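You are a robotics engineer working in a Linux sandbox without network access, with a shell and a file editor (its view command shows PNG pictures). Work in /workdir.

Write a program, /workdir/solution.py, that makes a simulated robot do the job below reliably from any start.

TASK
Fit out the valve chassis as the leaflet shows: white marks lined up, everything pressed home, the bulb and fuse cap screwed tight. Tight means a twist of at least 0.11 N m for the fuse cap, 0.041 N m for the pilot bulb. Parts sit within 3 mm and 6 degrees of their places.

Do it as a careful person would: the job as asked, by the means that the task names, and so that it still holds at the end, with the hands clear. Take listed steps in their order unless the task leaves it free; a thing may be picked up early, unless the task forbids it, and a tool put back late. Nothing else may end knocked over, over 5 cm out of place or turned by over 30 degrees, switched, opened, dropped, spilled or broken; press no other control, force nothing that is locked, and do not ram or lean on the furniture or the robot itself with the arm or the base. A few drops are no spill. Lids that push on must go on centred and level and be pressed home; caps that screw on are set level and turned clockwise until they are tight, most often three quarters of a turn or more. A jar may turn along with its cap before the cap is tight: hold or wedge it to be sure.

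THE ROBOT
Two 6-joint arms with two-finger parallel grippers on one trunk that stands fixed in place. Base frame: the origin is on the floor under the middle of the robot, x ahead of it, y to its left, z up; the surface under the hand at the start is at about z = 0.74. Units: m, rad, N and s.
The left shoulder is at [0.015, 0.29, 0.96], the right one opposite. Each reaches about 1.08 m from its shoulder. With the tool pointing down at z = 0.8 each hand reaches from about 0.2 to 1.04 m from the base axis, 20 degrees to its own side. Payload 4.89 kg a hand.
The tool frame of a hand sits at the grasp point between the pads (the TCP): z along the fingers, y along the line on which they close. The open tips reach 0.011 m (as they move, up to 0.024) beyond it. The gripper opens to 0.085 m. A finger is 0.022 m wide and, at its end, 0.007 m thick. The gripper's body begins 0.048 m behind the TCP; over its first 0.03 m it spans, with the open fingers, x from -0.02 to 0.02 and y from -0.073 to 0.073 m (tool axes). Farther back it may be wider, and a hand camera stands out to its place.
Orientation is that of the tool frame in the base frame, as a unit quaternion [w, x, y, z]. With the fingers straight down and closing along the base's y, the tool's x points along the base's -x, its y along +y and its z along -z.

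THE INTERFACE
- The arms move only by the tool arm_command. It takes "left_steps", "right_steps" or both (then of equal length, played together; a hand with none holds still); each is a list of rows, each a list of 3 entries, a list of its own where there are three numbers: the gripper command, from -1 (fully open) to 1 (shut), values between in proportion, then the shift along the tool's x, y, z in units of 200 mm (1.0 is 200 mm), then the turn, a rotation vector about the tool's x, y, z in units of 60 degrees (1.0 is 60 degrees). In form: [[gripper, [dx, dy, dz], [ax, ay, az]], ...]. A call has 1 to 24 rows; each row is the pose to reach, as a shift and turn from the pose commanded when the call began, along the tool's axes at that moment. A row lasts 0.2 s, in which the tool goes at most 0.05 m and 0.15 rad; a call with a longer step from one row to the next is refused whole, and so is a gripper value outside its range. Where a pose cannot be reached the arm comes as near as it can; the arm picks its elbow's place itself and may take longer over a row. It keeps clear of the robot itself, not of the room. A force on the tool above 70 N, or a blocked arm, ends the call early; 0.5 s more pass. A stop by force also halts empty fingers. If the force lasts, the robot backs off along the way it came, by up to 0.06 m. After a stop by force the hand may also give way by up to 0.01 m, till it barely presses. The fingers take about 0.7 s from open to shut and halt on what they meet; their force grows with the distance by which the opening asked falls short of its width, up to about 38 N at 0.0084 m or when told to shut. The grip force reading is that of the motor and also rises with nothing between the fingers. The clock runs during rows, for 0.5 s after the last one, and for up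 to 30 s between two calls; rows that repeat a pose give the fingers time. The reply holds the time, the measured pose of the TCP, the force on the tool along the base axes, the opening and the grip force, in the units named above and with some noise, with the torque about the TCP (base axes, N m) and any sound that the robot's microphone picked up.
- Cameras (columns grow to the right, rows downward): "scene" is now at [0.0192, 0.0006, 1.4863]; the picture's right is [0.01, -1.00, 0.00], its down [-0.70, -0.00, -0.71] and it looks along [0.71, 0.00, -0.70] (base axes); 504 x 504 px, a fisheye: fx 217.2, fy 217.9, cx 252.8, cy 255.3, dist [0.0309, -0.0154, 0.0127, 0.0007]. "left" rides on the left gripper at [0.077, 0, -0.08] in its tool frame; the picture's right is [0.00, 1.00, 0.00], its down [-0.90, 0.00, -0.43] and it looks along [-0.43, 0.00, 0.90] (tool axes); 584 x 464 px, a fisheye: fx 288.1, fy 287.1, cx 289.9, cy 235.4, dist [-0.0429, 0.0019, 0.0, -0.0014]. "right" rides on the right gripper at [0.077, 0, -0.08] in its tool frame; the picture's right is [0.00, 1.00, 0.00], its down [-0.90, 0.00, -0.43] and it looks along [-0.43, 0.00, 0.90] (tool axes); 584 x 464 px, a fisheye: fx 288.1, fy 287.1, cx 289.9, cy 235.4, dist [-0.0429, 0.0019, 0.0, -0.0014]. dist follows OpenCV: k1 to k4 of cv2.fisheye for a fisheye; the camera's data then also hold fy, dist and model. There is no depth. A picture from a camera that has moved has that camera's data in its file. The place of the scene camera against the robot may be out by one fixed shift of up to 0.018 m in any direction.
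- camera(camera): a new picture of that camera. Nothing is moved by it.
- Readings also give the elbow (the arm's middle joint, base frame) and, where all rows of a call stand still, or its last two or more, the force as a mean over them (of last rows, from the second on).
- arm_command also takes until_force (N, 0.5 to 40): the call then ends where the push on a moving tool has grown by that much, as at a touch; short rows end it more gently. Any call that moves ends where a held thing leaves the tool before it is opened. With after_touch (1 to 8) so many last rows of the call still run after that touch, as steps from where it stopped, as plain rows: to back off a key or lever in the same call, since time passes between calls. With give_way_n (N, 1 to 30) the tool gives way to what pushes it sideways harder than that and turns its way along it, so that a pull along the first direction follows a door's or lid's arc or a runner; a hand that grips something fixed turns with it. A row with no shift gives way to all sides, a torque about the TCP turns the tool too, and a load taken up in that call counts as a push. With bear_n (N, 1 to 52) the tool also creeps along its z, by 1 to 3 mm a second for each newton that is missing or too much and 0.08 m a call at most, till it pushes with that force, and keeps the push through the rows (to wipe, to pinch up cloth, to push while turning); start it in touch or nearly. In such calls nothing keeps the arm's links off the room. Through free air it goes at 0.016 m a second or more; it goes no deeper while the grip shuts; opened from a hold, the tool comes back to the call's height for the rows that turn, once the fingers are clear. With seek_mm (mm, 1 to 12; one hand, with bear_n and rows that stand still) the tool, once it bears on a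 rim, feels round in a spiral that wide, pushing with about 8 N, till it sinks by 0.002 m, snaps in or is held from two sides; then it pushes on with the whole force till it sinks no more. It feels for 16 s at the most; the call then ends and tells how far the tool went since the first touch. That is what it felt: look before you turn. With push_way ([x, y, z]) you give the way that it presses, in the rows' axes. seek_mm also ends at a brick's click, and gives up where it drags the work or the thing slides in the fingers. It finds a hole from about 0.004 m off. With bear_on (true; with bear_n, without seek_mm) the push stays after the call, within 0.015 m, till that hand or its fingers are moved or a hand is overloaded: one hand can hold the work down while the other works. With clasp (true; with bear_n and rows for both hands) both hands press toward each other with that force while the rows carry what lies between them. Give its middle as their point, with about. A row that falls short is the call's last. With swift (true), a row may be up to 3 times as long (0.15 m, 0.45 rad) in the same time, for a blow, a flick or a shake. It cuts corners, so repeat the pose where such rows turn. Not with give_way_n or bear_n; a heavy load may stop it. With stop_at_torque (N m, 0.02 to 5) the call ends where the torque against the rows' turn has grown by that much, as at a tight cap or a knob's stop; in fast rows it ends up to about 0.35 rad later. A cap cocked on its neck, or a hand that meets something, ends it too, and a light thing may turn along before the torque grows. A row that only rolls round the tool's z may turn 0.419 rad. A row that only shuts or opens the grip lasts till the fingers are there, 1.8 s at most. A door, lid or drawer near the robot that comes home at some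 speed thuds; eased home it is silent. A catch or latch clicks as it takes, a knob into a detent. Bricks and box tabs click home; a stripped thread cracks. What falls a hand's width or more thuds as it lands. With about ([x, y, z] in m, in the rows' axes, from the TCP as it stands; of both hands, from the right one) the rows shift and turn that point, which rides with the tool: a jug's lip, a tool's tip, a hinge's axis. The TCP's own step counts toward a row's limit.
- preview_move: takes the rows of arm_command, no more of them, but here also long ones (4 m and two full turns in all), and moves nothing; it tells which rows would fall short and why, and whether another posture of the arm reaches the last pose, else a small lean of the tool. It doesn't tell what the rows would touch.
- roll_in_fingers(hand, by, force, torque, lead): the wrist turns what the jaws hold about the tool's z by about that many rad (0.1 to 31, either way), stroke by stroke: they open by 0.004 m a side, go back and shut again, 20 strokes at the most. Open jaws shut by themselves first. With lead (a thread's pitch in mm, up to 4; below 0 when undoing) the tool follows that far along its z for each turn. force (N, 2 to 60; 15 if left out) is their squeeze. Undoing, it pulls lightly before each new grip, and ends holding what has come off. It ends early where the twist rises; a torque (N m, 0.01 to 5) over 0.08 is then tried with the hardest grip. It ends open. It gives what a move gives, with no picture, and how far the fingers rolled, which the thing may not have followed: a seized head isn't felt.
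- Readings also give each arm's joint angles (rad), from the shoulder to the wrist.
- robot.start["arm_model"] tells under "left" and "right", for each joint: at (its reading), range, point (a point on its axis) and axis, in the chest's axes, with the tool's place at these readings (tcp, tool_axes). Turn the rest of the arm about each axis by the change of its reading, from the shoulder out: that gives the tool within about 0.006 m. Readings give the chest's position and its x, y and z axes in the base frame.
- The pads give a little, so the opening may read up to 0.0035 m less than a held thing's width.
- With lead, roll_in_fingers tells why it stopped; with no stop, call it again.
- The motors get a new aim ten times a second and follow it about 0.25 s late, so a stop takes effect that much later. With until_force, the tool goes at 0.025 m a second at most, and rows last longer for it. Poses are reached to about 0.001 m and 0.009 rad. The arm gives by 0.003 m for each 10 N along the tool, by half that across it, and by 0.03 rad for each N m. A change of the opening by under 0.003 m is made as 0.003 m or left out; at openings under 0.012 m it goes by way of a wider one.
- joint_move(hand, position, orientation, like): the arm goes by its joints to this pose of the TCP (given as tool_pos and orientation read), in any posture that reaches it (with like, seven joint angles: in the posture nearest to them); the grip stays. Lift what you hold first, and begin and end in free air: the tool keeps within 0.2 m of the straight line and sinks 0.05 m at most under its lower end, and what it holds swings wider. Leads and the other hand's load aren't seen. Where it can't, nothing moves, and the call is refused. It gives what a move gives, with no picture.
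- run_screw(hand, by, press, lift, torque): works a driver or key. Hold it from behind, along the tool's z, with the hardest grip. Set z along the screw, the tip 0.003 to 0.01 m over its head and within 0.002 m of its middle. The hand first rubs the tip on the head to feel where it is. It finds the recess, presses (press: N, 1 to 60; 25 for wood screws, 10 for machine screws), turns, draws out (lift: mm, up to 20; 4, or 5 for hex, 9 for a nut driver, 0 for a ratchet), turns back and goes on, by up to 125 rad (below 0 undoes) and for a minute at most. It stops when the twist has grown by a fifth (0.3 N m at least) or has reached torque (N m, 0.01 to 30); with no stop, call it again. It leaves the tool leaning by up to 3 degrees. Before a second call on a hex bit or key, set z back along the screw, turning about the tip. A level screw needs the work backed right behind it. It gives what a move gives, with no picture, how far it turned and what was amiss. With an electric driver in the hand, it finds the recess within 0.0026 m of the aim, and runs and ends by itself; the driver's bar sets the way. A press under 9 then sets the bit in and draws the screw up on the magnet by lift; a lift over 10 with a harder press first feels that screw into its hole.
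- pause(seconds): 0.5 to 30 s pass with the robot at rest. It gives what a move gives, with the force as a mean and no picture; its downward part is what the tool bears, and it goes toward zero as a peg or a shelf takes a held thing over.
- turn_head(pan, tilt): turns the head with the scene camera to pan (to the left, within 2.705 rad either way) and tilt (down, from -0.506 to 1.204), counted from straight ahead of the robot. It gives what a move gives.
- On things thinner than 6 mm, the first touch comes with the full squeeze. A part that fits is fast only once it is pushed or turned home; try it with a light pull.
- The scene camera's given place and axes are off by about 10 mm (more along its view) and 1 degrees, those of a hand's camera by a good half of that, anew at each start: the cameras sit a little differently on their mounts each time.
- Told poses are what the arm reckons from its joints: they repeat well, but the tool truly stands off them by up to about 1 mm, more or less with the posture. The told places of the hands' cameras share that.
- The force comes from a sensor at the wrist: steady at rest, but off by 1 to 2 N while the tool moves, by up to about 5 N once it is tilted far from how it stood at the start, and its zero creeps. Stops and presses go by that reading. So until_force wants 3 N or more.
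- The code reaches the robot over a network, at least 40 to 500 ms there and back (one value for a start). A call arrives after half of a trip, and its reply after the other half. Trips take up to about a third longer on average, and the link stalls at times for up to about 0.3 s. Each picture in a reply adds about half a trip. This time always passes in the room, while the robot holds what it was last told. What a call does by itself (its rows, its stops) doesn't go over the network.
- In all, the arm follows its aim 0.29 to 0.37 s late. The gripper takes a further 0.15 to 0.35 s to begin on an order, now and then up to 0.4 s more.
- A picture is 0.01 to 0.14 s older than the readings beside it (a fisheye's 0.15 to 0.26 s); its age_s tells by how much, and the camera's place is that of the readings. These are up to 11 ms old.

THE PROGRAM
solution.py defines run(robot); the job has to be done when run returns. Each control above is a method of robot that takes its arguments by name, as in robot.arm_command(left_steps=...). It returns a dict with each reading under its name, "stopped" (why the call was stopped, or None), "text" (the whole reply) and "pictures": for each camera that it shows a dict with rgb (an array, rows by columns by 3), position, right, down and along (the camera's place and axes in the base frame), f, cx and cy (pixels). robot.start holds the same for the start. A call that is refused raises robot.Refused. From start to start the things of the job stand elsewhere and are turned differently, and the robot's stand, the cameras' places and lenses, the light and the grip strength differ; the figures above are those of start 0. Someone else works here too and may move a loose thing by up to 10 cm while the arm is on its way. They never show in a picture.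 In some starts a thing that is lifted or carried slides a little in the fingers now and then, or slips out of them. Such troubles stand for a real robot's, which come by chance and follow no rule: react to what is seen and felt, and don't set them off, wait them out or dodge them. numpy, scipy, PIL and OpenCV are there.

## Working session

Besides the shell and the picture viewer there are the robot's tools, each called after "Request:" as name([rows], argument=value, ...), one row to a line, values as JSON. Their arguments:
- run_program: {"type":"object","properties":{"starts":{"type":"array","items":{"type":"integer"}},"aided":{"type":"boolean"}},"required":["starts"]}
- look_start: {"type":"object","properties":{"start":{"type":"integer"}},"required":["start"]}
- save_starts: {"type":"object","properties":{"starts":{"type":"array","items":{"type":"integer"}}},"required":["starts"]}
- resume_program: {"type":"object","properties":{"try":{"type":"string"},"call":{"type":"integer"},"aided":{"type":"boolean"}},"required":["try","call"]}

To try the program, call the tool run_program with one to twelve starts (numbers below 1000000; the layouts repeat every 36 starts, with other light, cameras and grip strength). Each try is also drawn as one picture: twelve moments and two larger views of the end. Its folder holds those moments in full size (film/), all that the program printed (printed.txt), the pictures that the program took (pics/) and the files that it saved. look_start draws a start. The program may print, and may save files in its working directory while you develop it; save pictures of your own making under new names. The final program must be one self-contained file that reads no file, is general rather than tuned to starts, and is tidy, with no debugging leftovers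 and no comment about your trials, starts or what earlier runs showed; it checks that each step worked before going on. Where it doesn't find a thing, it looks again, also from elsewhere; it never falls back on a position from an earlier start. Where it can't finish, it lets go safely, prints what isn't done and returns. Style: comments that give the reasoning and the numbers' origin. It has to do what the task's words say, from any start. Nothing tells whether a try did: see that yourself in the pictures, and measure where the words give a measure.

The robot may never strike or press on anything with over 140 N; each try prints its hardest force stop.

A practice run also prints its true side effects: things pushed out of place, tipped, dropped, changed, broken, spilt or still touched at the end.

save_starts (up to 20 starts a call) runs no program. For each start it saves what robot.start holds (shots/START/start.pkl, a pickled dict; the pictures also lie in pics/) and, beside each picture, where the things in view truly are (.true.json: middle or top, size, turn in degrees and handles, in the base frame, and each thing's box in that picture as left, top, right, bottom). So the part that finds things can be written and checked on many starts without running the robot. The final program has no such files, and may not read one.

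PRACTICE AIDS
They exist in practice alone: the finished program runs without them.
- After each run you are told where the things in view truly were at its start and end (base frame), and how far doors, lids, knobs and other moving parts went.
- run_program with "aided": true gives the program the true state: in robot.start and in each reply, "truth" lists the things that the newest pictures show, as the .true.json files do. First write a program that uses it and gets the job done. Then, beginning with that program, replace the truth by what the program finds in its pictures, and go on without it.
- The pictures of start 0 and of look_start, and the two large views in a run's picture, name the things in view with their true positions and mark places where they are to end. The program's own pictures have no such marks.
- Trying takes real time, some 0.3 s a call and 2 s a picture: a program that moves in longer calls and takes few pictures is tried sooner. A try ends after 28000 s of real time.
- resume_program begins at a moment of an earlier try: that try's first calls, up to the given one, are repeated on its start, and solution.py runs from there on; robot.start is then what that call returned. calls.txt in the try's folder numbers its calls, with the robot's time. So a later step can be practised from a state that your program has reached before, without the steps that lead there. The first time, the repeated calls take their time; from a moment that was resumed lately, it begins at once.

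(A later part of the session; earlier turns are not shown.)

```bash
cd /workdir && cat src/80_handling.py
```

```text
# ---------------------------------------------------------------- picking up, measuring, handing over

HAND_OVER = 1.0  # the cost of one hand-over, against which leans and shaky grasps are weighed
PLAY = 0.009  # room between each open pad and the part where nothing is in the way
SEAT_PLAY = 0.004  # and when letting go of it on the chassis
LIFT = 0.07  # a pick begins this far back from the part and ends this far over it


def turned_over(name, T):
    return T @ pose(Z * length_of(name)) @ spin(X, np.pi)


def crowding(gaps, least):
    """Cost of the gaps to all things: none from 6 mm on, and infinite under the least one."""
    return np.where(gaps.min(0) > least, np.sum(np.maximum(1 - gaps / 0.006, 0) ** 2, 0), np.inf)


class Handler(Surveyor):
    """Gets a part from wherever it lies into a measured grasp with which it can be put in."""

    def seat_of(self, name, at):
        return self.chassis.T @ pose(np.array([*at, KINDS[name].home]) * MM)

    def fitting_costs(self, hand, name, seat, grasps):
        """What it would cost this hand to put the part in with each of these grasps, as they stand to the seat."""
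        tools = seat @ grasps
        costs = hand.strain(tools) + shakiness(name, grasps) + (lean_of(grasps) / (KINDS[name].lean * DEG)) ** 2
        costs[room_in_joints(inverse(hand.name, pose(Z * self.entry_of(name)) @ tools)) <= 0] = np.inf
        rows = np.flatnonzero(np.isfinite(costs))
        if len(rows):
            opening = pinch(name, grasps[rows])[0].max() + 2 * SEAT_PLAY
            costs[rows] += crowding(Arm(hand.name, tools[rows], opening).gaps(self.things, 0.006), 0.5 * MM)
        return costs

    @staticmethod
    def entry_of(name):
        """How far over its home a part is brought by the travel."""
        kind = KINDS[name]
        return (max(kind.rim, kind.over) - kind.home + 30) * MM

    def final_costs(self, name, seat):
        """For each hand: the fitting cost of each final grasp (rows) at each roll (columns)."""
        table = grasps_of(name)
        grasps = table.all_round(table.final)[0]
        return {hand: self.fitting_costs(hand, name, seat, grasps).reshape(-1, len(table.rolls)) for hand in self.hands}

    def onward_costs(self, hand, name, finals):
        """For each row of the table: what it would still cost to get the part in, once this hand holds it so."""
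        table, kind, length = grasps_of(name), KINDS[name], length_of(name)
        own, other = finals[hand].min(), finals[self.other(hand)].min()

        # Round a thick part the two hands' fingers can interleave; on a thin one they take a stretch each.
        least = (kind.depths[-1] + 3) * MM if table.width.max() < 0.028 else (5 + kind.depths[-1] / 4) * MM

        def cramped(free):
            return np.where(free > least, 1.5 * np.maximum(1 - free / ((kind.depths[0] + 3) * MM), 0), np.inf)

        top, foot = cramped(length - table.high), cramped(table.low - kind.pins * MM)
        costs = np.minimum(HAND_OVER + other + top, 2 * HAND_OVER + own + np.minimum(top, foot))
        # A keyed part's mark isn't known yet, so it can only be counted on to go in straight from above.
        direct = np.where((lean_of(table.tools[table.final]) > DEG) & (kind.pins > 0), np.inf, finals[hand].min(1))
        costs[table.final] = np.minimum(costs[table.final], direct)
        hides_mark = (kind.pins > 0) & (table.low < 0.022) & (table.high > 0.022)
        return costs + 0.3 * hides_mark

    def plan_pick(self, part, finals=None):
        """The cheapest way to pick this part up: cost, hand, grasp and opening. None if there is none.

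        Without the costs of the final grasps it is only to be shifted. Then any hold will do, also one askew."""
        table, plans = grasps_of(part.name), []
        grasps, row = table.all_round(rolls=None if finals else np.arange(0, 360, 7.5) * DEG)
        tools, widths = part.T @ grasps, table.width[row] + askew(part.name, grasps)
        tilt = angle_between(tools[:, :3, 2], -Z)
        # The tips have to stay over what the part lies on, also as they swing down in closing.
        tips = CORNERS[1::2] * np.stack([PAD_HALF_WIDTH + 0 * widths, widths / 2, tip_reach(widths)], 1)[:, None]
        tips = place(tools, tips)
        keep = (tilt < 62 * DEG) & np.all(tips[..., 2] > self.ground.under(tips) + 0.8 * MM, 1)
        grasps, row, tools, widths, tilt = (a[keep] for a in (grasps, row, tools, widths.round(3), tilt))
        others = [t for t in self.things if t is not part]
        for hand in self.hands:
            onward = self.onward_costs(hand, part.name, finals)[row] if finals else 100 * askew(part.name, grasps)
            costs = table.cost[row] + onward + hand.strain(tools) + 0.5 * (tilt / (45 * DEG)) ** 2
            costs[room_in_joints(inverse(hand.name, backed(tools, LIFT))) <= 0] = np.inf
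            costs[room_in_joints(inverse(hand.name, pose(Z * LIFT) @ tools)) <= 0] = np.inf
            # Noise spreads the tests over unlike grasps, so that one blocked kind doesn't use them all up.
            order = ranked(costs + RANDOM.exponential(0.1, len(costs)))
            for start in range(0, min(len(order), 2400), 60):
                batch = order[start:start + 60]
                if plans and costs[batch].min() > min(plans, key=lambda p: p[0])[0] - 0.05:
                    break
                for width in np.unique(widths[batch]):
                    alike = batch[widths[batch] == width]
                    shut = Arm(hand.name, tools[alike], width).gaps(others, 0.006)
                    alike, shut = alike[shut.min(0) > 0.8 * MM], shut[:, shut.min(0) > 0.8 * MM]
                    for play, price in ((PLAY, 0), (0.005, 0.2), (0.0025, 0.7)) if len(alike) else ():
                        way = np.concatenate([backed(tools[alike], d) for d in (0, 0.015, 0.04)])
                        gaps = Arm(hand.name, way, width + 2 * play).gaps(others, 0.006).reshape(len(shut), 3, -1)
                        total = costs[alike] + price + crowding(np.minimum(gaps.min(1), shut), 0.8 * MM)
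                        if np.isfinite(total.min()):
                            plans.append((total.min(), hand, grasps[alike[total.argmin()]], width + 2 * play))
        return min(plans, key=lambda p: p[0], default=None)

    def neighbours(self, part, within):
        """The other loose parts within that gap of it, the nearest first."""
        gaps = {t: t.gap(place(part.T, part.shape.hull), within).min() for t in self.loose if t is not part}
        return sorted((t for t in gaps if gaps[t] < within), key=gaps.get)

    def propped_by(self, part):
        """The leaning parts that touch it: they would fall or roll away once it is gone."""
        return [t for t in self.neighbours(part, 3 * MM) if 0.2 < abs(t.T[2, 2]) < 0.99]

    def choose(self, name, finals):
        """The part of this kind to take next, or None: one that is on the chassis, else the easiest that props none."""
        plans = {part: self.plan_pick(part, finals) for part in self.loose if part.name == name}
        return min(filter(plans.get, plans), default=None, key=lambda part: (
            not self.on_chassis(part.middle), len(self.propped_by(part)), plans[part][0]))

    def pick_up(self, part, finals=None):
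        name, plan = part.name, self.plan_pick(part, finals)
        if not plan:
            raise Trouble(f"no hand can take the {name}")
        _, hand, grasp, _ = plan
        # The first view is from another side than the grasp's own, so that the two together give depth.
        eye = (backed(part.T @ grasp, LIFT) @ hand.mount)[:3, 3]
        views = self.look_at({hand: part.middle}, 0.16, shun=[eye], things=[t for t in self.things if t is not part])
        part = self.still_there(part, views)
        plan = self.plan_pick(part, finals)
        if not plan:
            raise Trouble(f"the {name} can't be taken as it lies")
        _, hand, grasp, hand.asked = plan
        planned = part.T @ grasp
        self.travel({hand: backed(planned, LIFT)})
        views.append(self.look(hand))
        part = self.still_there(part, views[-1:])
        part.T = self.located(part, views)
        # A round part's roll says nothing, so the jaws keep theirs.
        tool = min(part.T @ spin(Z, np.arange(0, 360, 90 if name == "coil" else 1) * DEG) @ grasp,
                   key=lambda T: np.abs(T[:3, :3] - planned[:3, :3]).sum())
        if norm(tool[:3, 3] - planned[:3, 3]) > 0.006 or norm(turn_of(inv(planned) @ tool)) > 12 * DEG:
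            raise Trouble(f"from close by, the {name} lies otherwise than it seemed to")
        hand.way_out = hand.aim
        self.doubtful.append(part.middle)
        self.glide(hand, backed(tool, 0.04))
        if not self.glide(hand, tool, step=0.01, until_force=GUARD):
            short = norm(hand.tool[:3, 3] - tool[:3, 3])
            if short > 0.003:
                raise Trouble(f"the fingers met something {short / MM:.0f} mm short of the {name}")
            self.glide(hand, backed(hand.aim, 0.002))
        self.take(hand, part)
        self.forget(part)
        # What is taken out of its seat again has to clear the part that it went over.
        hand.way_out = pose(Z * max(LIFT, self.entry_of(name) * self.on_chassis(part.middle))) @ hand.aim
        self.glide(hand, pose(Z * 0.012) @ hand.aim, step=0.006)
        self.withdraw(hand)
        self.doubtful.pop()
        return hand

    def still_there(self, part, views):
        """The part as fresh views show it, for someone may have moved it."""
        self.refresh(views, part.middle)
        for found in [part] + self.loose:
            if found in self.loose and found.name == part.name and norm(found.middle - part.middle) < 0.01:
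                return found
        raise Trouble(f"the {part.name} isn't where it was seen")

    def located(self, part, views):
        """A loose part's pose from two close views. Where its edges don't fit, it is looked for afresh."""
        name, sights = part.name, [Sight(v, [t for t in self.things if t is not part]) for v in views]
        plainly = lies_plainly(name, self.ground, part.T)
        find = sharpened(sights, self.ground, name, adjusted(sights, self.ground, name, part.T, 0.3, 900, plainly))
        if find.support < 0.5:
            fresh = best_at(sights, self.ground, name, place(part.T, Z[None] * CLUES[name].along * MM)[0])
            find = fresh if fresh and fresh.rank(name) > 1.1 * find.rank(name) else find
        return find.T

    def take(self, hand, part):
        """Shut the jaws on the part and check by their opening that it is that part."""
        grip = inv(hand.tool) @ part.T
        width = pinch(part.name, inv(grip))[0]
        before = hand.asked
        # At full speed the first pad to touch would flick a light part away. (Under 12 mm the jaws take no steps.)
        for opening in width + np.array([3.5, 0]) * MM:
            if 0.012 <= opening + 0.1 * MM < hand.asked - 3 * MM:
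                self.set_jaws(hand, max(opening, 0.0122))
        self.set_jaws(hand, 0)
        felt = hand.opening
        if not max(width - 0.0065, 1.5 * MM) < felt < width + 0.003 + askew(part.name, inv(grip)):
            self.set_jaws(hand, before)
            raise Trouble(f"the jaws shut to {felt / MM:.0f} mm on the {part.name} of {width / MM:.0f} mm")
        hand.part, hand.grip = part, grip
        if not endwise(inv(grip)):
            # The jaws bring the part into their middle plane.
            middle = place(grip, np.array([[0, 0, inv(grip)[2, 3]]]))[0] * [1, 0, 1]
            hand.grip = pose(middle, axes(grip[:3, 2] * [1, 0, 1], grip[:3, 0])) @ pose(-Z * inv(grip)[2, 3])

    def withdraw(self, hand):
        """Back to free air, the way that the hand came."""
        if not self.glide(hand, hand.way_out, step=0.02):
            raise Trouble(f"the {hand.name} hand is held back: {self.halt}")
        hand.way_out = None

    def let_go(self, hand):
        """Open just enough to slip off the part, and give that part."""
        part, hand.part = hand.part, None
        part.T = hand.tool @ hand.grip
        self.set_jaws(hand, hand.opening + 2 * SEAT_PLAY + MM)
        return part

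    def lay_down(self, hand):
        """Put the held part on a free patch of the bench: on its side, on a flat end or, if need be, at a slant."""
        part, name, count = hand.part, hand.part.name, 6000
        pitch = RANDOM.choice([90, 90, 90, 0, 180, 20, 45, 70, 110, 135, 160], count) * DEG
        tools = (spin(Z, RANDOM.choice(ROLLS, count)) @ spin(Y, pitch) @ spin(Z, RANDOM.choice(grasps_of(name).rolls, count))
                 @ pose(-Z * length_of(name) / 2) @ inv(hand.grip))
        tools, pitch = tools[tools[:, 2, 2] < -0.25], pitch[tools[:, 2, 2] < -0.25]
        spots = self.chassis.T[:3, 3] + RANDOM.uniform([-0.25, -0.5, 0], [0.15, 0.5, 0], (len(tools), 3))
        heights = -hand.at(tools).points[..., 2].min(1)
        tools[:, :3, 3] += spots + np.outer(heights, Z)
        stands = bool(KINDS[name].hole) & (np.abs(np.cos(pitch)) > 0.99)
        fall = heights - np.where(stands, length_of(name) / 2, profile(name)[1].max())
        # It may roll a little: well away from other things, and from the bench's edge.
        room = np.min([thing.gap(spots + Z * 0.01, 0.1) for thing in self.things[1:]], 0)
        edge = np.max([self.things[0].gap(spots + 0.1 * d, 1.0) for d in level(ROLLS[::6])], 0)
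        costs = (100 * fall + 10 * (0.1 - room) + 30 * edge + (1 + tools[:, 2, 2])
                 + hand.strain(tools) + hand.strain(pose(Z * LIFT) @ tools))
        best = first_good(ranked(costs), lambda batch: np.min([hand.at(T).gaps(self.things[1:]).min(0) for T in (
            tools[batch], backed(tools[batch], LIFT), pose(Z * LIFT) @ tools[batch])], 0) > 0.015)
        if best is None:
            raise Trouble(f"no room to put the {name} down")
        self.travel({hand: pose(Z * LIFT) @ tools[best]})
        hand.way_out = hand.aim
        self.glide(hand, pose(-Z * 4 * MM) @ tools[best], step=0.003, until_force=4)
        self.doubtful.append(self.let_go(hand).middle)
        # The pads stop it if it starts to roll, so they stay a moment.
        self.stay(hand, 8)
        self.withdraw(hand)

    def meeting(self, hand, own, others, prices, gaze=None):
        """Where in the air a part's frame can be put so that both hands reach their poses in it.

        own: this hand's poses. others: for each choice, with its price, the other hand's poses.
        gaze: for each choice, the way that a camera looks, which should be down at the bench.
        Gives the frame and the choice."""
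        other, count = self.other(hand), 9000
        spots = self.chassis.T[:3, 3] + RANDOM.uniform([-0.22, -0.3, 0.11], [0.0, 0.3, 0.3], (count, 3))
        frames = pose(spots, Rotation.random(count, RANDOM).as_matrix())
        # Should the part fall: not far, on the bench rather than on the chassis, and well inside the bench's edge.
        costs = 3 * (spots[:, 2] - BENCH_TOP) + 0.3 * self.on_chassis(spots)
        costs += 15 * np.maximum(self.things[0].gap(spots * [1, 1, 0] + [-0.1, 0, BENCH_TOP], 1.0), 0)

        def effort(arm, tools):
            wrists = tools[..., 2, 3] - HAND * tools[..., 2, 2]
            # The wrist can't roll through its end stop on the way from one pose to the next.
            jumps = np.any(np.abs(np.diff(inverse(arm.name, tools)[..., 5])) > 2.5, -1)
            return np.where(jumps, np.inf, np.mean(arm.strain(tools) + 10 * np.maximum(BENCH_TOP + 0.2 - wrists, 0), -1))

        costs += effort(hand, frames[:, None] @ own)
        best = ranked(costs)[:1000]
        frames = frames[best]
        costs = costs[best, None] + prices + effort(other, frames[:, None, None] @ others)
        if gaze is not None:
            costs += 1.5 * np.maximum(0.65 + frames[:, 2, :3] @ gaze.T, 0)

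        def good(batch):
            frame, choice = np.unravel_index(batch[0], costs.shape)
            a, b = hand.at(frames[frame] @ own), other.at(frames[frame] @ others[choice])
            balls = norm(a.balls[:, None, :, None] - b.balls[None, :, None]) - a.radii[:, None] - b.radii
            return np.array([min(balls.min(), a.gaps(self.things).min(), b.gaps(self.things).min()) > TRAVEL_GAP])

        best = first_good(ranked(costs.ravel()), good, batch=1)
        if best is None:
            raise Trouble("no place for the hands to meet")
        frame, choice = np.unravel_index(best, costs.shape)
        return frames[frame], choice

    def show(self, hand):
        """Four views of the held part by the other hand's camera, as the holding wrist rolls."""
        other = self.other(hand)
        other.asked = FULL_OPENING
        ends = place(hand.grip, np.outer([0, length_of(hand.part.name)], Z))
        own = spin(Z, np.array([-120, -60, 60, 120]) * DEG) @ pose(-Z * ends[:, 2].mean())
        side, beyond, distance, roll = grid([0, np.pi], np.array([12, 25]) * DEG, np.array([0.1, 0.12, 0.15]) + np.ptp(ends[:, 0]) / 4, ROLLS[::2])
        away = level(side) * np.cos(beyond)[:, None] + np.outer(np.sin(beyond), Z)
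        tools = (pose(away * distance[:, None], axes(-away, Z)) @ spin(Z, roll) @ spin(X, -12 * DEG) @ inv(other.mount))
        sweep = hand.at(spin(Z, np.arange(0, 241, 30) * DEG) @ own[0])
        free = np.array([self.hand_gap(sweep, other.at(np.repeat(T[None], 9, 0))).min() > 0.015 for T in tools])
        frame, choice = self.meeting(hand, own, tools[free, None], 12 * distance[free], -away[free])
        own = frame @ own
        if hand.strain(own[-1]) < hand.strain(own[0]):
            own = own[::-1]
        self.travel({hand: own[0], other: frame @ tools[free][choice]})
        views = [self.look(other)]
        for tool in own[1:]:
            self.roll_to(hand, tool)
            views.append(self.look(other))
        return views

    def view_from(self, hand, spots, aways, prices):
        """The other camera's view of one of these spots of the held part, each from its direction; and which it is."""
        other, held = self.other(hand), inv(hand.grip)[None]
        row, roll = grid(np.arange(len(spots)), ROLLS[::3])
        tools = (pose(spots + 0.12 * aways, axes(-aways, Z))[row] @ spin(Z, roll) @ spin(X, -12 * DEG) @ inv(other.mount))
        free = self.hand_gap(hand.at(held), other.at(tools)) > 0.015
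        frame, choice = self.meeting(hand, held, tools[free, None], prices[row[free]], -aways[row[free]])
        self.travel({hand: frame @ held[0], other: frame @ tools[free][choice]})
        return self.look(other), row[free][choice]

    def check_ends(self, hand):
        """Look at one end of the held part. A can has a hole in its top, the others in their foot."""
        name = hand.part.name
        top, slant, heading = grid([0, 1], np.array([20, 40]) * DEG, ROLLS[::3])
        ends = np.outer(top * length_of(name), Z)
        aways = level(heading) * np.sin(slant)[:, None] + np.outer(np.cos(slant) * (2 * top - 1), Z)
        fingers, rim = [Thing("hand", gripper(hand.opening), inv(hand.grip))], level(ROLLS) * KINDS[name].hole[2] * MM
        hidden = np.array([1 - unhidden(end + 0.12 * d, end + rim, [], fingers).mean() for end, d in zip(ends, aways)])
        view, row = self.view_from(hand, ends, aways, np.where(hidden < hidden.min() + 0.2, 5 * hidden, np.inf))
        if (hole_contrast(view, name, hand.grip, ends[row, 2]) > 0.35) != (top[row] == (name == "can")):
            hand.grip = turned_over(name, hand.grip)
        hand.part.marked = True

    def read_mark(self, hand, views):
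        """Turn the held plug's frame to its white mark, if that shows."""
        angle = mark_in(views, hand.part.name, hand.grip)
        if angle is not None:
            hand.grip, hand.part.marked = hand.grip @ spin(Z, angle), True

    def face_mark(self, hand, views):
        """Near the base's limb a pixel is several degrees. If no view was within 35 degrees of the mark, take one."""
        if min(angle_between(-Y, (inv(v.holder @ hand.grip) @ v.camera)[:3, 3] * [1, 1, 0]) for v in views) > 35 * DEG:
            heading, rise = grid(np.array([-105, -90, -75]) * DEG, [-0.4, -0.1, 0.2])
            spots, aways = np.outer(0.022 + 0 * rise, Z), unit(level(heading) + np.outer(rise, Z))
            self.read_mark(hand, [self.view_from(hand, spots, aways, angle_between(aways, -Y))[0]])

    def measure(self, hand):
        """Find how the part sits in the hand, and which way it points if that shows."""
        name = hand.part.name
        views = self.show(hand)
        grip, support = grip_in(views, self.things, name, hand.grip)
        if support < 0.4:
            raise Trouble(f"the {name} can't be made out in the {hand.name} hand")
        hand.grip = grip
        if KINDS[name].pins:
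            self.read_mark(hand, views)
            if hand.part.marked and name != "coil" and lean_of(inv(hand.grip)) < 45 * DEG:
                self.face_mark(hand, views)
        elif KINDS[name].hole and not hand.part.marked:
            self.check_ends(hand)
        elif name == "fuse" and grip[2, 2] > 0:
            hand.grip = turned_over(name, grip)  # its ends are alike, so the one nearer the hand is its top

    def plan_hand_over(self, hand, grasps, costs):
        """Of these grasps, the cheapest few that the other hand can take and this one can then leave."""
        name, held = hand.part.name, inv(hand.grip)
        giver = Arm(hand.name, held[None], hand.opening + 2 * SEAT_PLAY + MM)
        holding = Arm(hand.name, held[None], hand.opening)
        order, found = ranked(costs + RANDOM.exponential(0.03, len(costs))), []
        for start in range(0, len(order), 60):
            batch = order[start:start + 60]
            width = pinch(name, grasps[batch])[0].max()
            gaps = np.min([self.hand_gap(a, Arm(hand.name, grasps[batch], w)) for a, w in
                           ((holding, width + 2 * 0.006), (holding, width), (giver, width))], 0)
            found += [(costs[i] + crowding(np.array([[gap]]), MM)[0], i) for i, gap in zip(batch, gaps) if gap > MM]
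            if len(found) >= 20 and sorted(found)[10][0] < costs[batch[-1]] or found and start > 600:
                break
        found = sorted(found)[:40]
        return np.array([cost for cost, _ in found]), grasps[[i for _, i in found]]

    @staticmethod
    def hand_gap(a, b, within=0.02):
        """The gap between two hands with their loads, leaving the arms out."""
        return np.min([shape.gap(place(inv(p.tools @ T), q.points), within).min(1)
                       for p, q in ((a, b), (b, a)) for shape, T in p.shapes], 0)

    def hand_over(self, hand, prices, grasps):
        other, part = self.other(hand), hand.part
        centre = pose(-Z * length_of(part.name) / 2)
        width = pinch(part.name, grasps)[0].max()
        other.asked = width + 2 * 0.006
        reach = 0.03 + min(max(KINDS[part.name].depths) * MM, 0.05)
        own = centre @ inv(hand.grip)
        frame, choice = self.meeting(hand, np.array([own, backed(own, 0.06)]),
                                     np.stack([backed(centre @ grasps, reach), centre @ grasps], 1), prices)
        self.travel({hand: frame @ own, other: backed(frame @ centre @ grasps[choice], reach)})
        part.T, other.way_out = hand.tool @ hand.grip, other.aim
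        if not self.glide(other, part.T @ grasps[choice], step=0.01, until_force=GUARD):
            raise Trouble(f"the {other.name} hand met something on its way to the {part.name}")
        self.take(other, part)
        hand.way_out, other.way_out = backed(hand.aim, 0.06), None
        self.let_go(hand)
        self.withdraw(hand)
        return other

    def make_ready(self, hand, seat, finals):
        """Measure and hand over until a hand can put the part in. Gives that hand and the seat's roll."""
        name, table = hand.part.name, grasps_of(hand.part.name)
        for handed in range(6):
            self.measure(hand)
            other, keyed = self.other(hand), KINDS[name].pins > 0
            rolls = ROLLS if not keyed else ROLLS[:int(hand.part.marked)]
            costs = self.fitting_costs(hand, name, seat, spin(Z, rolls) @ inv(hand.grip)) if len(rolls) else [np.inf]
            # Where the roll at the seat is free, or not known yet, a final grasp is as good at any roll.
            grasps = table.all_round(table.final)[0]
            across = finals[other] if keyed and hand.part.marked else finals[other].min(1, keepdims=True) + 0 * table.rolls
            prices, grasps = self.plan_hand_over(hand, grasps, HAND_OVER + across.ravel())
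            least = min(prices.min(initial=np.inf), 2 * HAND_OVER + finals[hand].min())
            if np.isfinite(min(costs)) and min(costs) < least + 0.5 * handed:
                return hand, rolls[np.argmin(costs)]
            if not len(prices) or prices.min() > least + 0.3:
                grasps, row = table.all_round(~table.final)
                onward = self.onward_costs(other, name, finals)
                prices, grasps = self.plan_hand_over(hand, grasps, table.cost[row] + onward[row])
            if not len(prices):
                break
            hand = self.hand_over(hand, prices, grasps)
        raise Trouble(f"no grasp of the {name} will do to put it in")
```

```bash
cd /workdir && cat src/95_job.py src/90_fitting.py
```

```text
# ---------------------------------------------------------------- the job

ATTEMPTS = 12  # for each part


class Job(Fitter):
    def recover(self):
        """After a trouble: hands back into free air, and a fresh look where things may have changed."""
        for hand in self.hands:
            if hand.way_out is not None:
                self.withdraw(hand)
        while self.doubtful:
            self.look_over(self.doubtful.pop())

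    def fetch(self, name, finals):
        """Pick up a part of this kind. First shift what leans on it or is in the way, or the part itself if need be."""
        part = self.choose(name, finals)
        awkward = [t for t in self.loose if t.name == name]
        obstacles = self.propped_by(part) if part else awkward + [n for t in awkward for n in self.neighbours(t, 0.04)]
        obstacle = next((t for t in obstacles if self.plan_pick(t)), None)
        if obstacle:
            self.lay_down(self.pick_up(obstacle))
            raise Trouble(f"a {obstacle.name} had to be shifted first")
        if part is None:
            self.search()
            raise Trouble(f"no {name} was known to lie where a hand can take it")
        return self.pick_up(part, finals)

    def drive_home(self, part):
        """Screw or press a part that stands in its seat, and feel whether it is home. If not, it counts as loose."""
        if KINDS[part.name].torque:
            self.screw_tight(part)
        excess = self.press_top(part)
        if abs(excess) < HOME_PLAY:
            return
        if excess > 0 and KINDS[part.name].torque:
            self.unscrew(part)
        self.fitted.remove(part)
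        self.loose.append(part)
        self.wanted[part.name] += 1
        if excess < 0:
            self.forget(part)
            self.doubtful.append(part.middle)
            raise Trouble(f"the {part.name} isn't in its seat")
        part.T = pose(Z * excess * MM) @ part.T
        raise Trouble(f"the {part.name} stands {excess:.0f} mm too high")

    def fit(self, name, at):
        """One step of the leaflet. Each attempt goes on from the state in which the last one left things."""
        count, failures = len(self.fitted), 0
        for _ in range(ATTEMPTS):
            try:
                self.recover()
                if len(self.fitted) == count:
                    seat = self.seat_of(name, at)
                    finals = self.final_costs(name, seat)
                    if not np.isfinite(list(finals.values())).any():
                        self.check_chassis()
                        raise Trouble(f"no hand can get at the seat of the {name}")
                    hand = next((hand for hand in self.hands if hand.part), None)
                    # What has failed four times in the hand is put down and taken afresh.
                    failures = failures + 1 if hand else 0
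                    if hand and (failures >= 4 or hand.part.name != name):
                        self.lay_down(hand)
                        continue
                    hand, roll = self.make_ready(hand or self.fetch(name, finals), seat, finals)
                    self.put_in(hand, seat @ spin(Z, roll))
                return self.drive_home(self.fitted[-1])
            except Exception as trouble:  # a refused call or a fit without a solution is a trouble like any other
                print(f"{name}: {trouble}")
        raise Trouble(f"the {name} isn't home after {ATTEMPTS} attempts")

    def stand_clear(self):
        """Put down what is still held, and take both hands away."""
        self.doubtful = []
        self.recover()
        for hand in self.hands:
            if hand.part:
                self.lay_down(hand)
        self.travel({})


def run(robot):
    job, steps = Job(robot), list(JOB)
    try:
        job.survey()
        while steps:
            job.fit(*steps[0])
            steps.pop(0)
    except Exception as trouble:  # whatever it is, the hands still have to let go
        print(f"Stopped: {trouble}. Not done: {', '.join(name for name, _ in steps)}.")
    try:
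        job.stand_clear()
    except Exception as trouble:
        print(f"The hands aren't clear: {trouble}.")


# ---------------------------------------------------------------- putting parts in

# A seat takes a part from 0.7 mm off its middle, so spots 1.1 mm apart leave no gap between them.
SPOTS = 1.1 * MM * np.vstack([np.zeros(3), level(ROLLS[::4]), np.sqrt(3) * level(ROLLS[2::4])])
GIVE = 0.15 * MM  # by which the arm gives for each newton across the tool
HARDEST_FIT = 45  # N
TOUCH_GIVE = 0.7  # mm by which a touch of 4 N reads too low, as the arm gives
HOME_PLAY = 2  # mm: a touch is good to 1 mm; what hasn't gone in stands 3 mm or more too high
PITCH = 1.5  # mm, of both threads; they take two turns
TURNING_LIFT = 0.035  # the open jaws come down on a screwed part from this much higher


class Fitter(Handler):
    """Takes a part from a measured grasp to its home."""

    @staticmethod
    def foot(hand):
        """The height of the held part's foot over the bench in mm, going by the hand."""
        return ((hand.tool @ hand.grip)[2, 3] - BENCH_TOP) / MM

    def bring_over(self, hand, seat):
        """Hold the part 4 mm over its seat's rim. Gives the tool's pose with the part home."""
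        name, kind = hand.part.name, KINDS[hand.part.name]
        tool = seat @ inv(hand.grip)
        self.travel({hand: pose(Z * self.entry_of(name)) @ tool})
        hand.part.T, hand.way_out = hand.tool @ hand.grip, hand.aim
        # The arm's reckoning is off by up to 1 mm, by its posture. A view from this very posture shares that
        # error, but has one of its own that is as large: so the aim is halfway between the two.
        T, support = fitted_upright([self.look(hand)], self.chassis, self.things + [hand.part],
                                    (0.001, 0.001, 0.0005, 0.003), 2)
        if support < 0.35:
            self.check_chassis()
            raise Trouble("the chassis didn't look as expected")
        tool = between(self.chassis.T, T, [0.5])[0] @ inv(self.chassis.T) @ tool
        over = pose(Z * (kind.rim - kind.home + 4) * MM) @ tool
        if not self.glide(hand, over, step=0.01, hold=2, until_force=GUARD):
            raise Trouble(f"the {name} met something on its way down")
        self.glide(hand, over, hold=2)
        return tool

    def enter(self, hand, tool):
        """Feel for the way in: set the part down lightly on the aim, then on spots round it."""
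        name, kind = hand.part.name, KINDS[hand.part.name]

        def set_down(shift):
            self.glide(hand, pose(shift + Z * (kind.rim - kind.home + 3) * MM) @ tool, hold=1)
            # The pins' springs take 10 N to let a plug sink past where a wrong key would stop it.
            self.glide(hand, pose(shift - Z * 4 * MM) @ tool, step=MM, until_force=10 if kind.pins else 4)
            # On a chamfer a firmer push, giving way sideways, brings the part to the middle.
            height = self.foot(hand)
            if not kind.torque and kind.inside < height < kind.rim + (0.5 if kind.funnel else -2):
                self.push(hand, (height - kind.inside + 2) * MM, 18 if kind.pins else 12)
            return self.foot(hand)

        # A thread takes a part in by only 4.5 mm, which a slide in the jaws could mimic. So its rim is felt first.
        height = set_down(2.5 * MM * tool[:3, 1]) if kind.torque else kind.rim
        for shift in SPOTS:
            if not -2 - kind.funnel < height - kind.rim < 2:
                raise Trouble(f"the {name} stopped {height - kind.rim:+.1f} mm from its seat's rim")
            height = set_down(shift)
            if height < kind.inside or self.snapped:
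                return
        raise Trouble(f"the {name} didn't find its way in")

    def push(self, hand, way, force):
        """Push down by steps until something snaps, or the force or the way is used up; then ease off."""
        before, floor = hand.force, hand.tool[2, 3] - way
        for _ in range(40):
            felt = hand.force - before
            if self.snapped or felt[2] > force or hand.tool[2, 3] < floor:
                break
            # The bent arm also pushes sideways as it is loaded; giving way to that keeps the part upright.
            self.glide(hand, pose(felt * [1, 1, 0] * GIVE * 2 / 3 - Z * 1.5 * MM) @ hand.aim, hold=1)
        self.glide(hand, hand.tool, hold=1)

    def leave_seat(self, hand, part):
        """Take the open jaws off the part, upward or backward, whichever way is the clearer."""
        tips = hand.tool[2, 3] + hand.tool[2, 2] * tip_reach(hand.opening)
        rise = part.T[2, 3] + length_of(part.name) - tips + 0.02
        ways = [pose(Z * rise) @ hand.aim, backed(hand.aim, rise / -hand.aim[2, 2])]
        hand.way_out = max(ways, key=lambda T: hand.at(between(hand.aim, T, np.linspace(0.2, 1, 5)), fine=True)
                           .gaps(self.things).min())
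        self.withdraw(hand)

    def first_stroke(self, hand, seat):
        """The seat at a roll from which the held part can be turned clockwise, and by how much: up to a quarter turn."""
        costs = self.fitting_costs(hand, hand.part.name, seat, spin(Z, ROLLS) @ inv(hand.grip))
        for steps in range(6, 0, -1):
            totals = np.sum([np.roll(costs, k) for k in range(steps + 1)], 0)
            if np.isfinite(totals.min()):
                return seat @ spin(Z, ROLLS[totals.argmin()]), ROLLS[steps]
        raise Trouble(f"the {hand.name} hand has no room to turn the {hand.part.name}")

    def put_in(self, hand, seat):
        """Put the held part into its seat, as far as the grasp takes it, and leave it there."""
        part, kind = hand.part, KINDS[hand.part.name]
        seat, stroke = self.first_stroke(hand, seat) if kind.torque else (seat, 0)
        self.snapped = False
        self.enter(hand, self.bring_over(hand, seat))
        if kind.torque:
            # A first turn about the part's own axis lets the thread take it while it is still held level.
            angles = np.arange(0.1, stroke, 0.1)
            screw = pose(-np.outer(0.5 + PITCH * angles / (2 * np.pi), Z) * MM) @ spin(Z, -angles)
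            self.play({hand: hand.aim @ hand.grip @ screw @ inv(hand.grip)}, hold=2, stop_at_torque=0.15)
        else:
            # The pads slip at some 25 to 35 N. The way is limited, for a part that slid far into the jaws would jam there.
            self.push(hand, (self.foot(hand) - kind.home + 1.5) * MM, 32 if kind.snaps else 4)
        self.let_go(hand)
        part.T = seat
        self.things.append(part)
        self.fitted.append(part)
        self.wanted[part.name] -= 1
        self.leave_seat(hand, part)

    def around(self, seat):
        """All things but those in this seat."""
        return [t for t in self.things if t not in self.fitted or norm(t.T[:2, 3] - seat[:2, 3]) > 0.01]

    def turning_room(self, hand, part):
        """How far a deep grasp of a screwed part can roll among its neighbours, from which pose, and at what lean.

        At the end of its reach the tool leans a little, which the pads' give takes up."""
        table = grasps_of(part.name)
        pivot = part.T @ pose(Z * (length_of(part.name) - KINDS[part.name].depths[0] * MM / 2))
        hinge = pivot[:3, :3].T @ unit(np.cross(pivot[:3, 3] - shoulder(hand.name), Z))
        angles = np.arange(-2.5, 2.51, 0.1)
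        for lean in np.arange(0, 10, 1.5) * DEG:
            tools = pivot @ spin(hinge, lean) @ inv(pivot) @ part.T @ spin(Z, ROLLS) @ table.tools[0]
            if room_in_joints(inverse(hand.name, pose(Z * TURNING_LIFT) @ tools)).max() > 0.02:
                q = inverse(hand.name, tools[0])
                tools = forward(hand.name, np.append(q[:5], 0))[0] @ spin(Z, angles)
                gaps = Arm(hand.name, tools, table.width[0] + 2 * SEAT_PLAY + MM).gaps(self.around(part.T)).min(0)
                runs = ndimage.label(gaps > 2 * MM)[0]
                longest = np.flatnonzero((runs > 0) & (runs == np.bincount(runs, runs > 0).argmax()))[1:-1]
                if len(longest) > 4:
                    return min(np.ptp(angles[longest]), 2.6), tools[longest[0]], lean
        return None

    def straddle(self, part):
        """Bring open jaws down round a screwed part. Gives the hand, its stroke, and the pose where that begins."""
        rooms = {hand: self.turning_room(hand, part) for hand in self.hands}
        # Other things being equal, the hand that has just set it on: its reckoning of that place is proven.
        hand = min(filter(rooms.get, rooms), default=None,
                   key=lambda hand: rooms[hand][2] / DEG + norm(hand.tool[:3, 3] - part.middle))
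        if hand is None:
            raise Trouble(f"no hand has room to turn the {part.name}")
        stroke, start, _ = rooms[hand]
        hand.asked = grasps_of(part.name).width[0] + 2 * SEAT_PLAY + MM
        self.travel({hand: pose(Z * TURNING_LIFT) @ start})
        hand.way_out = hand.aim
        if not self.glide(hand, start, step=0.005, hold=2, until_force=GUARD):
            raise Trouble(f"the fingers met something on their way down to the {part.name}")
        return hand, stroke, start

    def screw_tight(self, part):
        """Stroke by stroke, each from the same pose, until nearly twice the tight twist has stopped two in a row."""
        hand, stroke, start = self.straddle(part)
        stops = 0
        for _ in range(int(6 * np.pi / stroke) + 4):
            self.glide(hand, start, hold=2)
            self.note(self.robot.roll_in_fingers(hand=hand.name, by=float(stroke), force=25, lead=PITCH,
                                                 torque=1.9 * KINDS[part.name].torque))
            hand.aim, hand.asked = hand.tool, hand.opening
            stops = stops + 1 if "torque asked for" in (self.reply["stopped"] or "") else 0
            if stops == 2:
                return self.leave_seat(hand, part)
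            self.roll_to(hand, start)
        raise Trouble(f"the {part.name} doesn't get tight")

    def unscrew(self, part):
        """Turn a part that has gone on cocked back by more than its whole thread."""
        hand, stroke, start = self.straddle(part)
        opening = hand.asked
        for _ in range(int(4.5 * np.pi / stroke) + 1):
            self.roll_to(hand, start @ spin(Z, stroke))
            self.set_jaws(hand, 0)
            self.roll_to(hand, start)
            self.set_jaws(hand, opening)
        self.leave_seat(hand, part)

    def press_top(self, part):
        """Touch a seated part's top with the shut finger tips, and press it hard if it hasn't snapped home.

        Gives how far over its home it then stands, in mm."""
        top = place(part.T, Z[None] * length_of(part.name))[0]
        lean, heading = grid(np.array([0, 10, -10, 20, -20, 30, -30, 40, -40]) * DEG, ROLLS)
        # Leaning tips touch with their lower edge.
        edges = np.outer(np.sign(lean) * PAD_HALF_WIDTH, X) + Z * tip_reach(0.0)
        tools = pose(top, axes(-Z, level(heading))) @ spin(Y, -lean) @ pose(-edges)
        above = pose(Z * 0.022) @ tools
        others = self.around(part.T)
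        costs = np.array([hand.strain(above) + (lean / (15 * DEG)) ** 2 + crowding(
            Arm(hand.name, pose(-Z * 3 * MM) @ tools, 0.0).gaps(others, 0.006), MM) for hand in self.hands])
        if not np.isfinite(costs.min()):
            raise Trouble(f"no hand can get at the top of the {part.name}")
        side, best = np.unravel_index(costs.argmin(), costs.shape)
        hand = self.hands[side]
        self.set_jaws(hand, 0)
        self.travel({hand: above[best]})
        hand.way_out = hand.aim

        def excess():
            return (place(hand.tool, edges[best][None])[0, 2] - top[2]) / MM + TOUCH_GIVE

        touched = not self.glide(hand, pose(-Z * 6 * MM) @ tools[best], step=1.5 * MM, until_force=4)
        if touched and KINDS[part.name].snaps and (not self.snapped or excess() > HOME_PLAY):
            self.snapped = False
            self.push(hand, (excess() + 3) * MM, HARDEST_FIT + 5)
        found = excess() if touched else -np.inf
        self.withdraw(hand)
        return found
```

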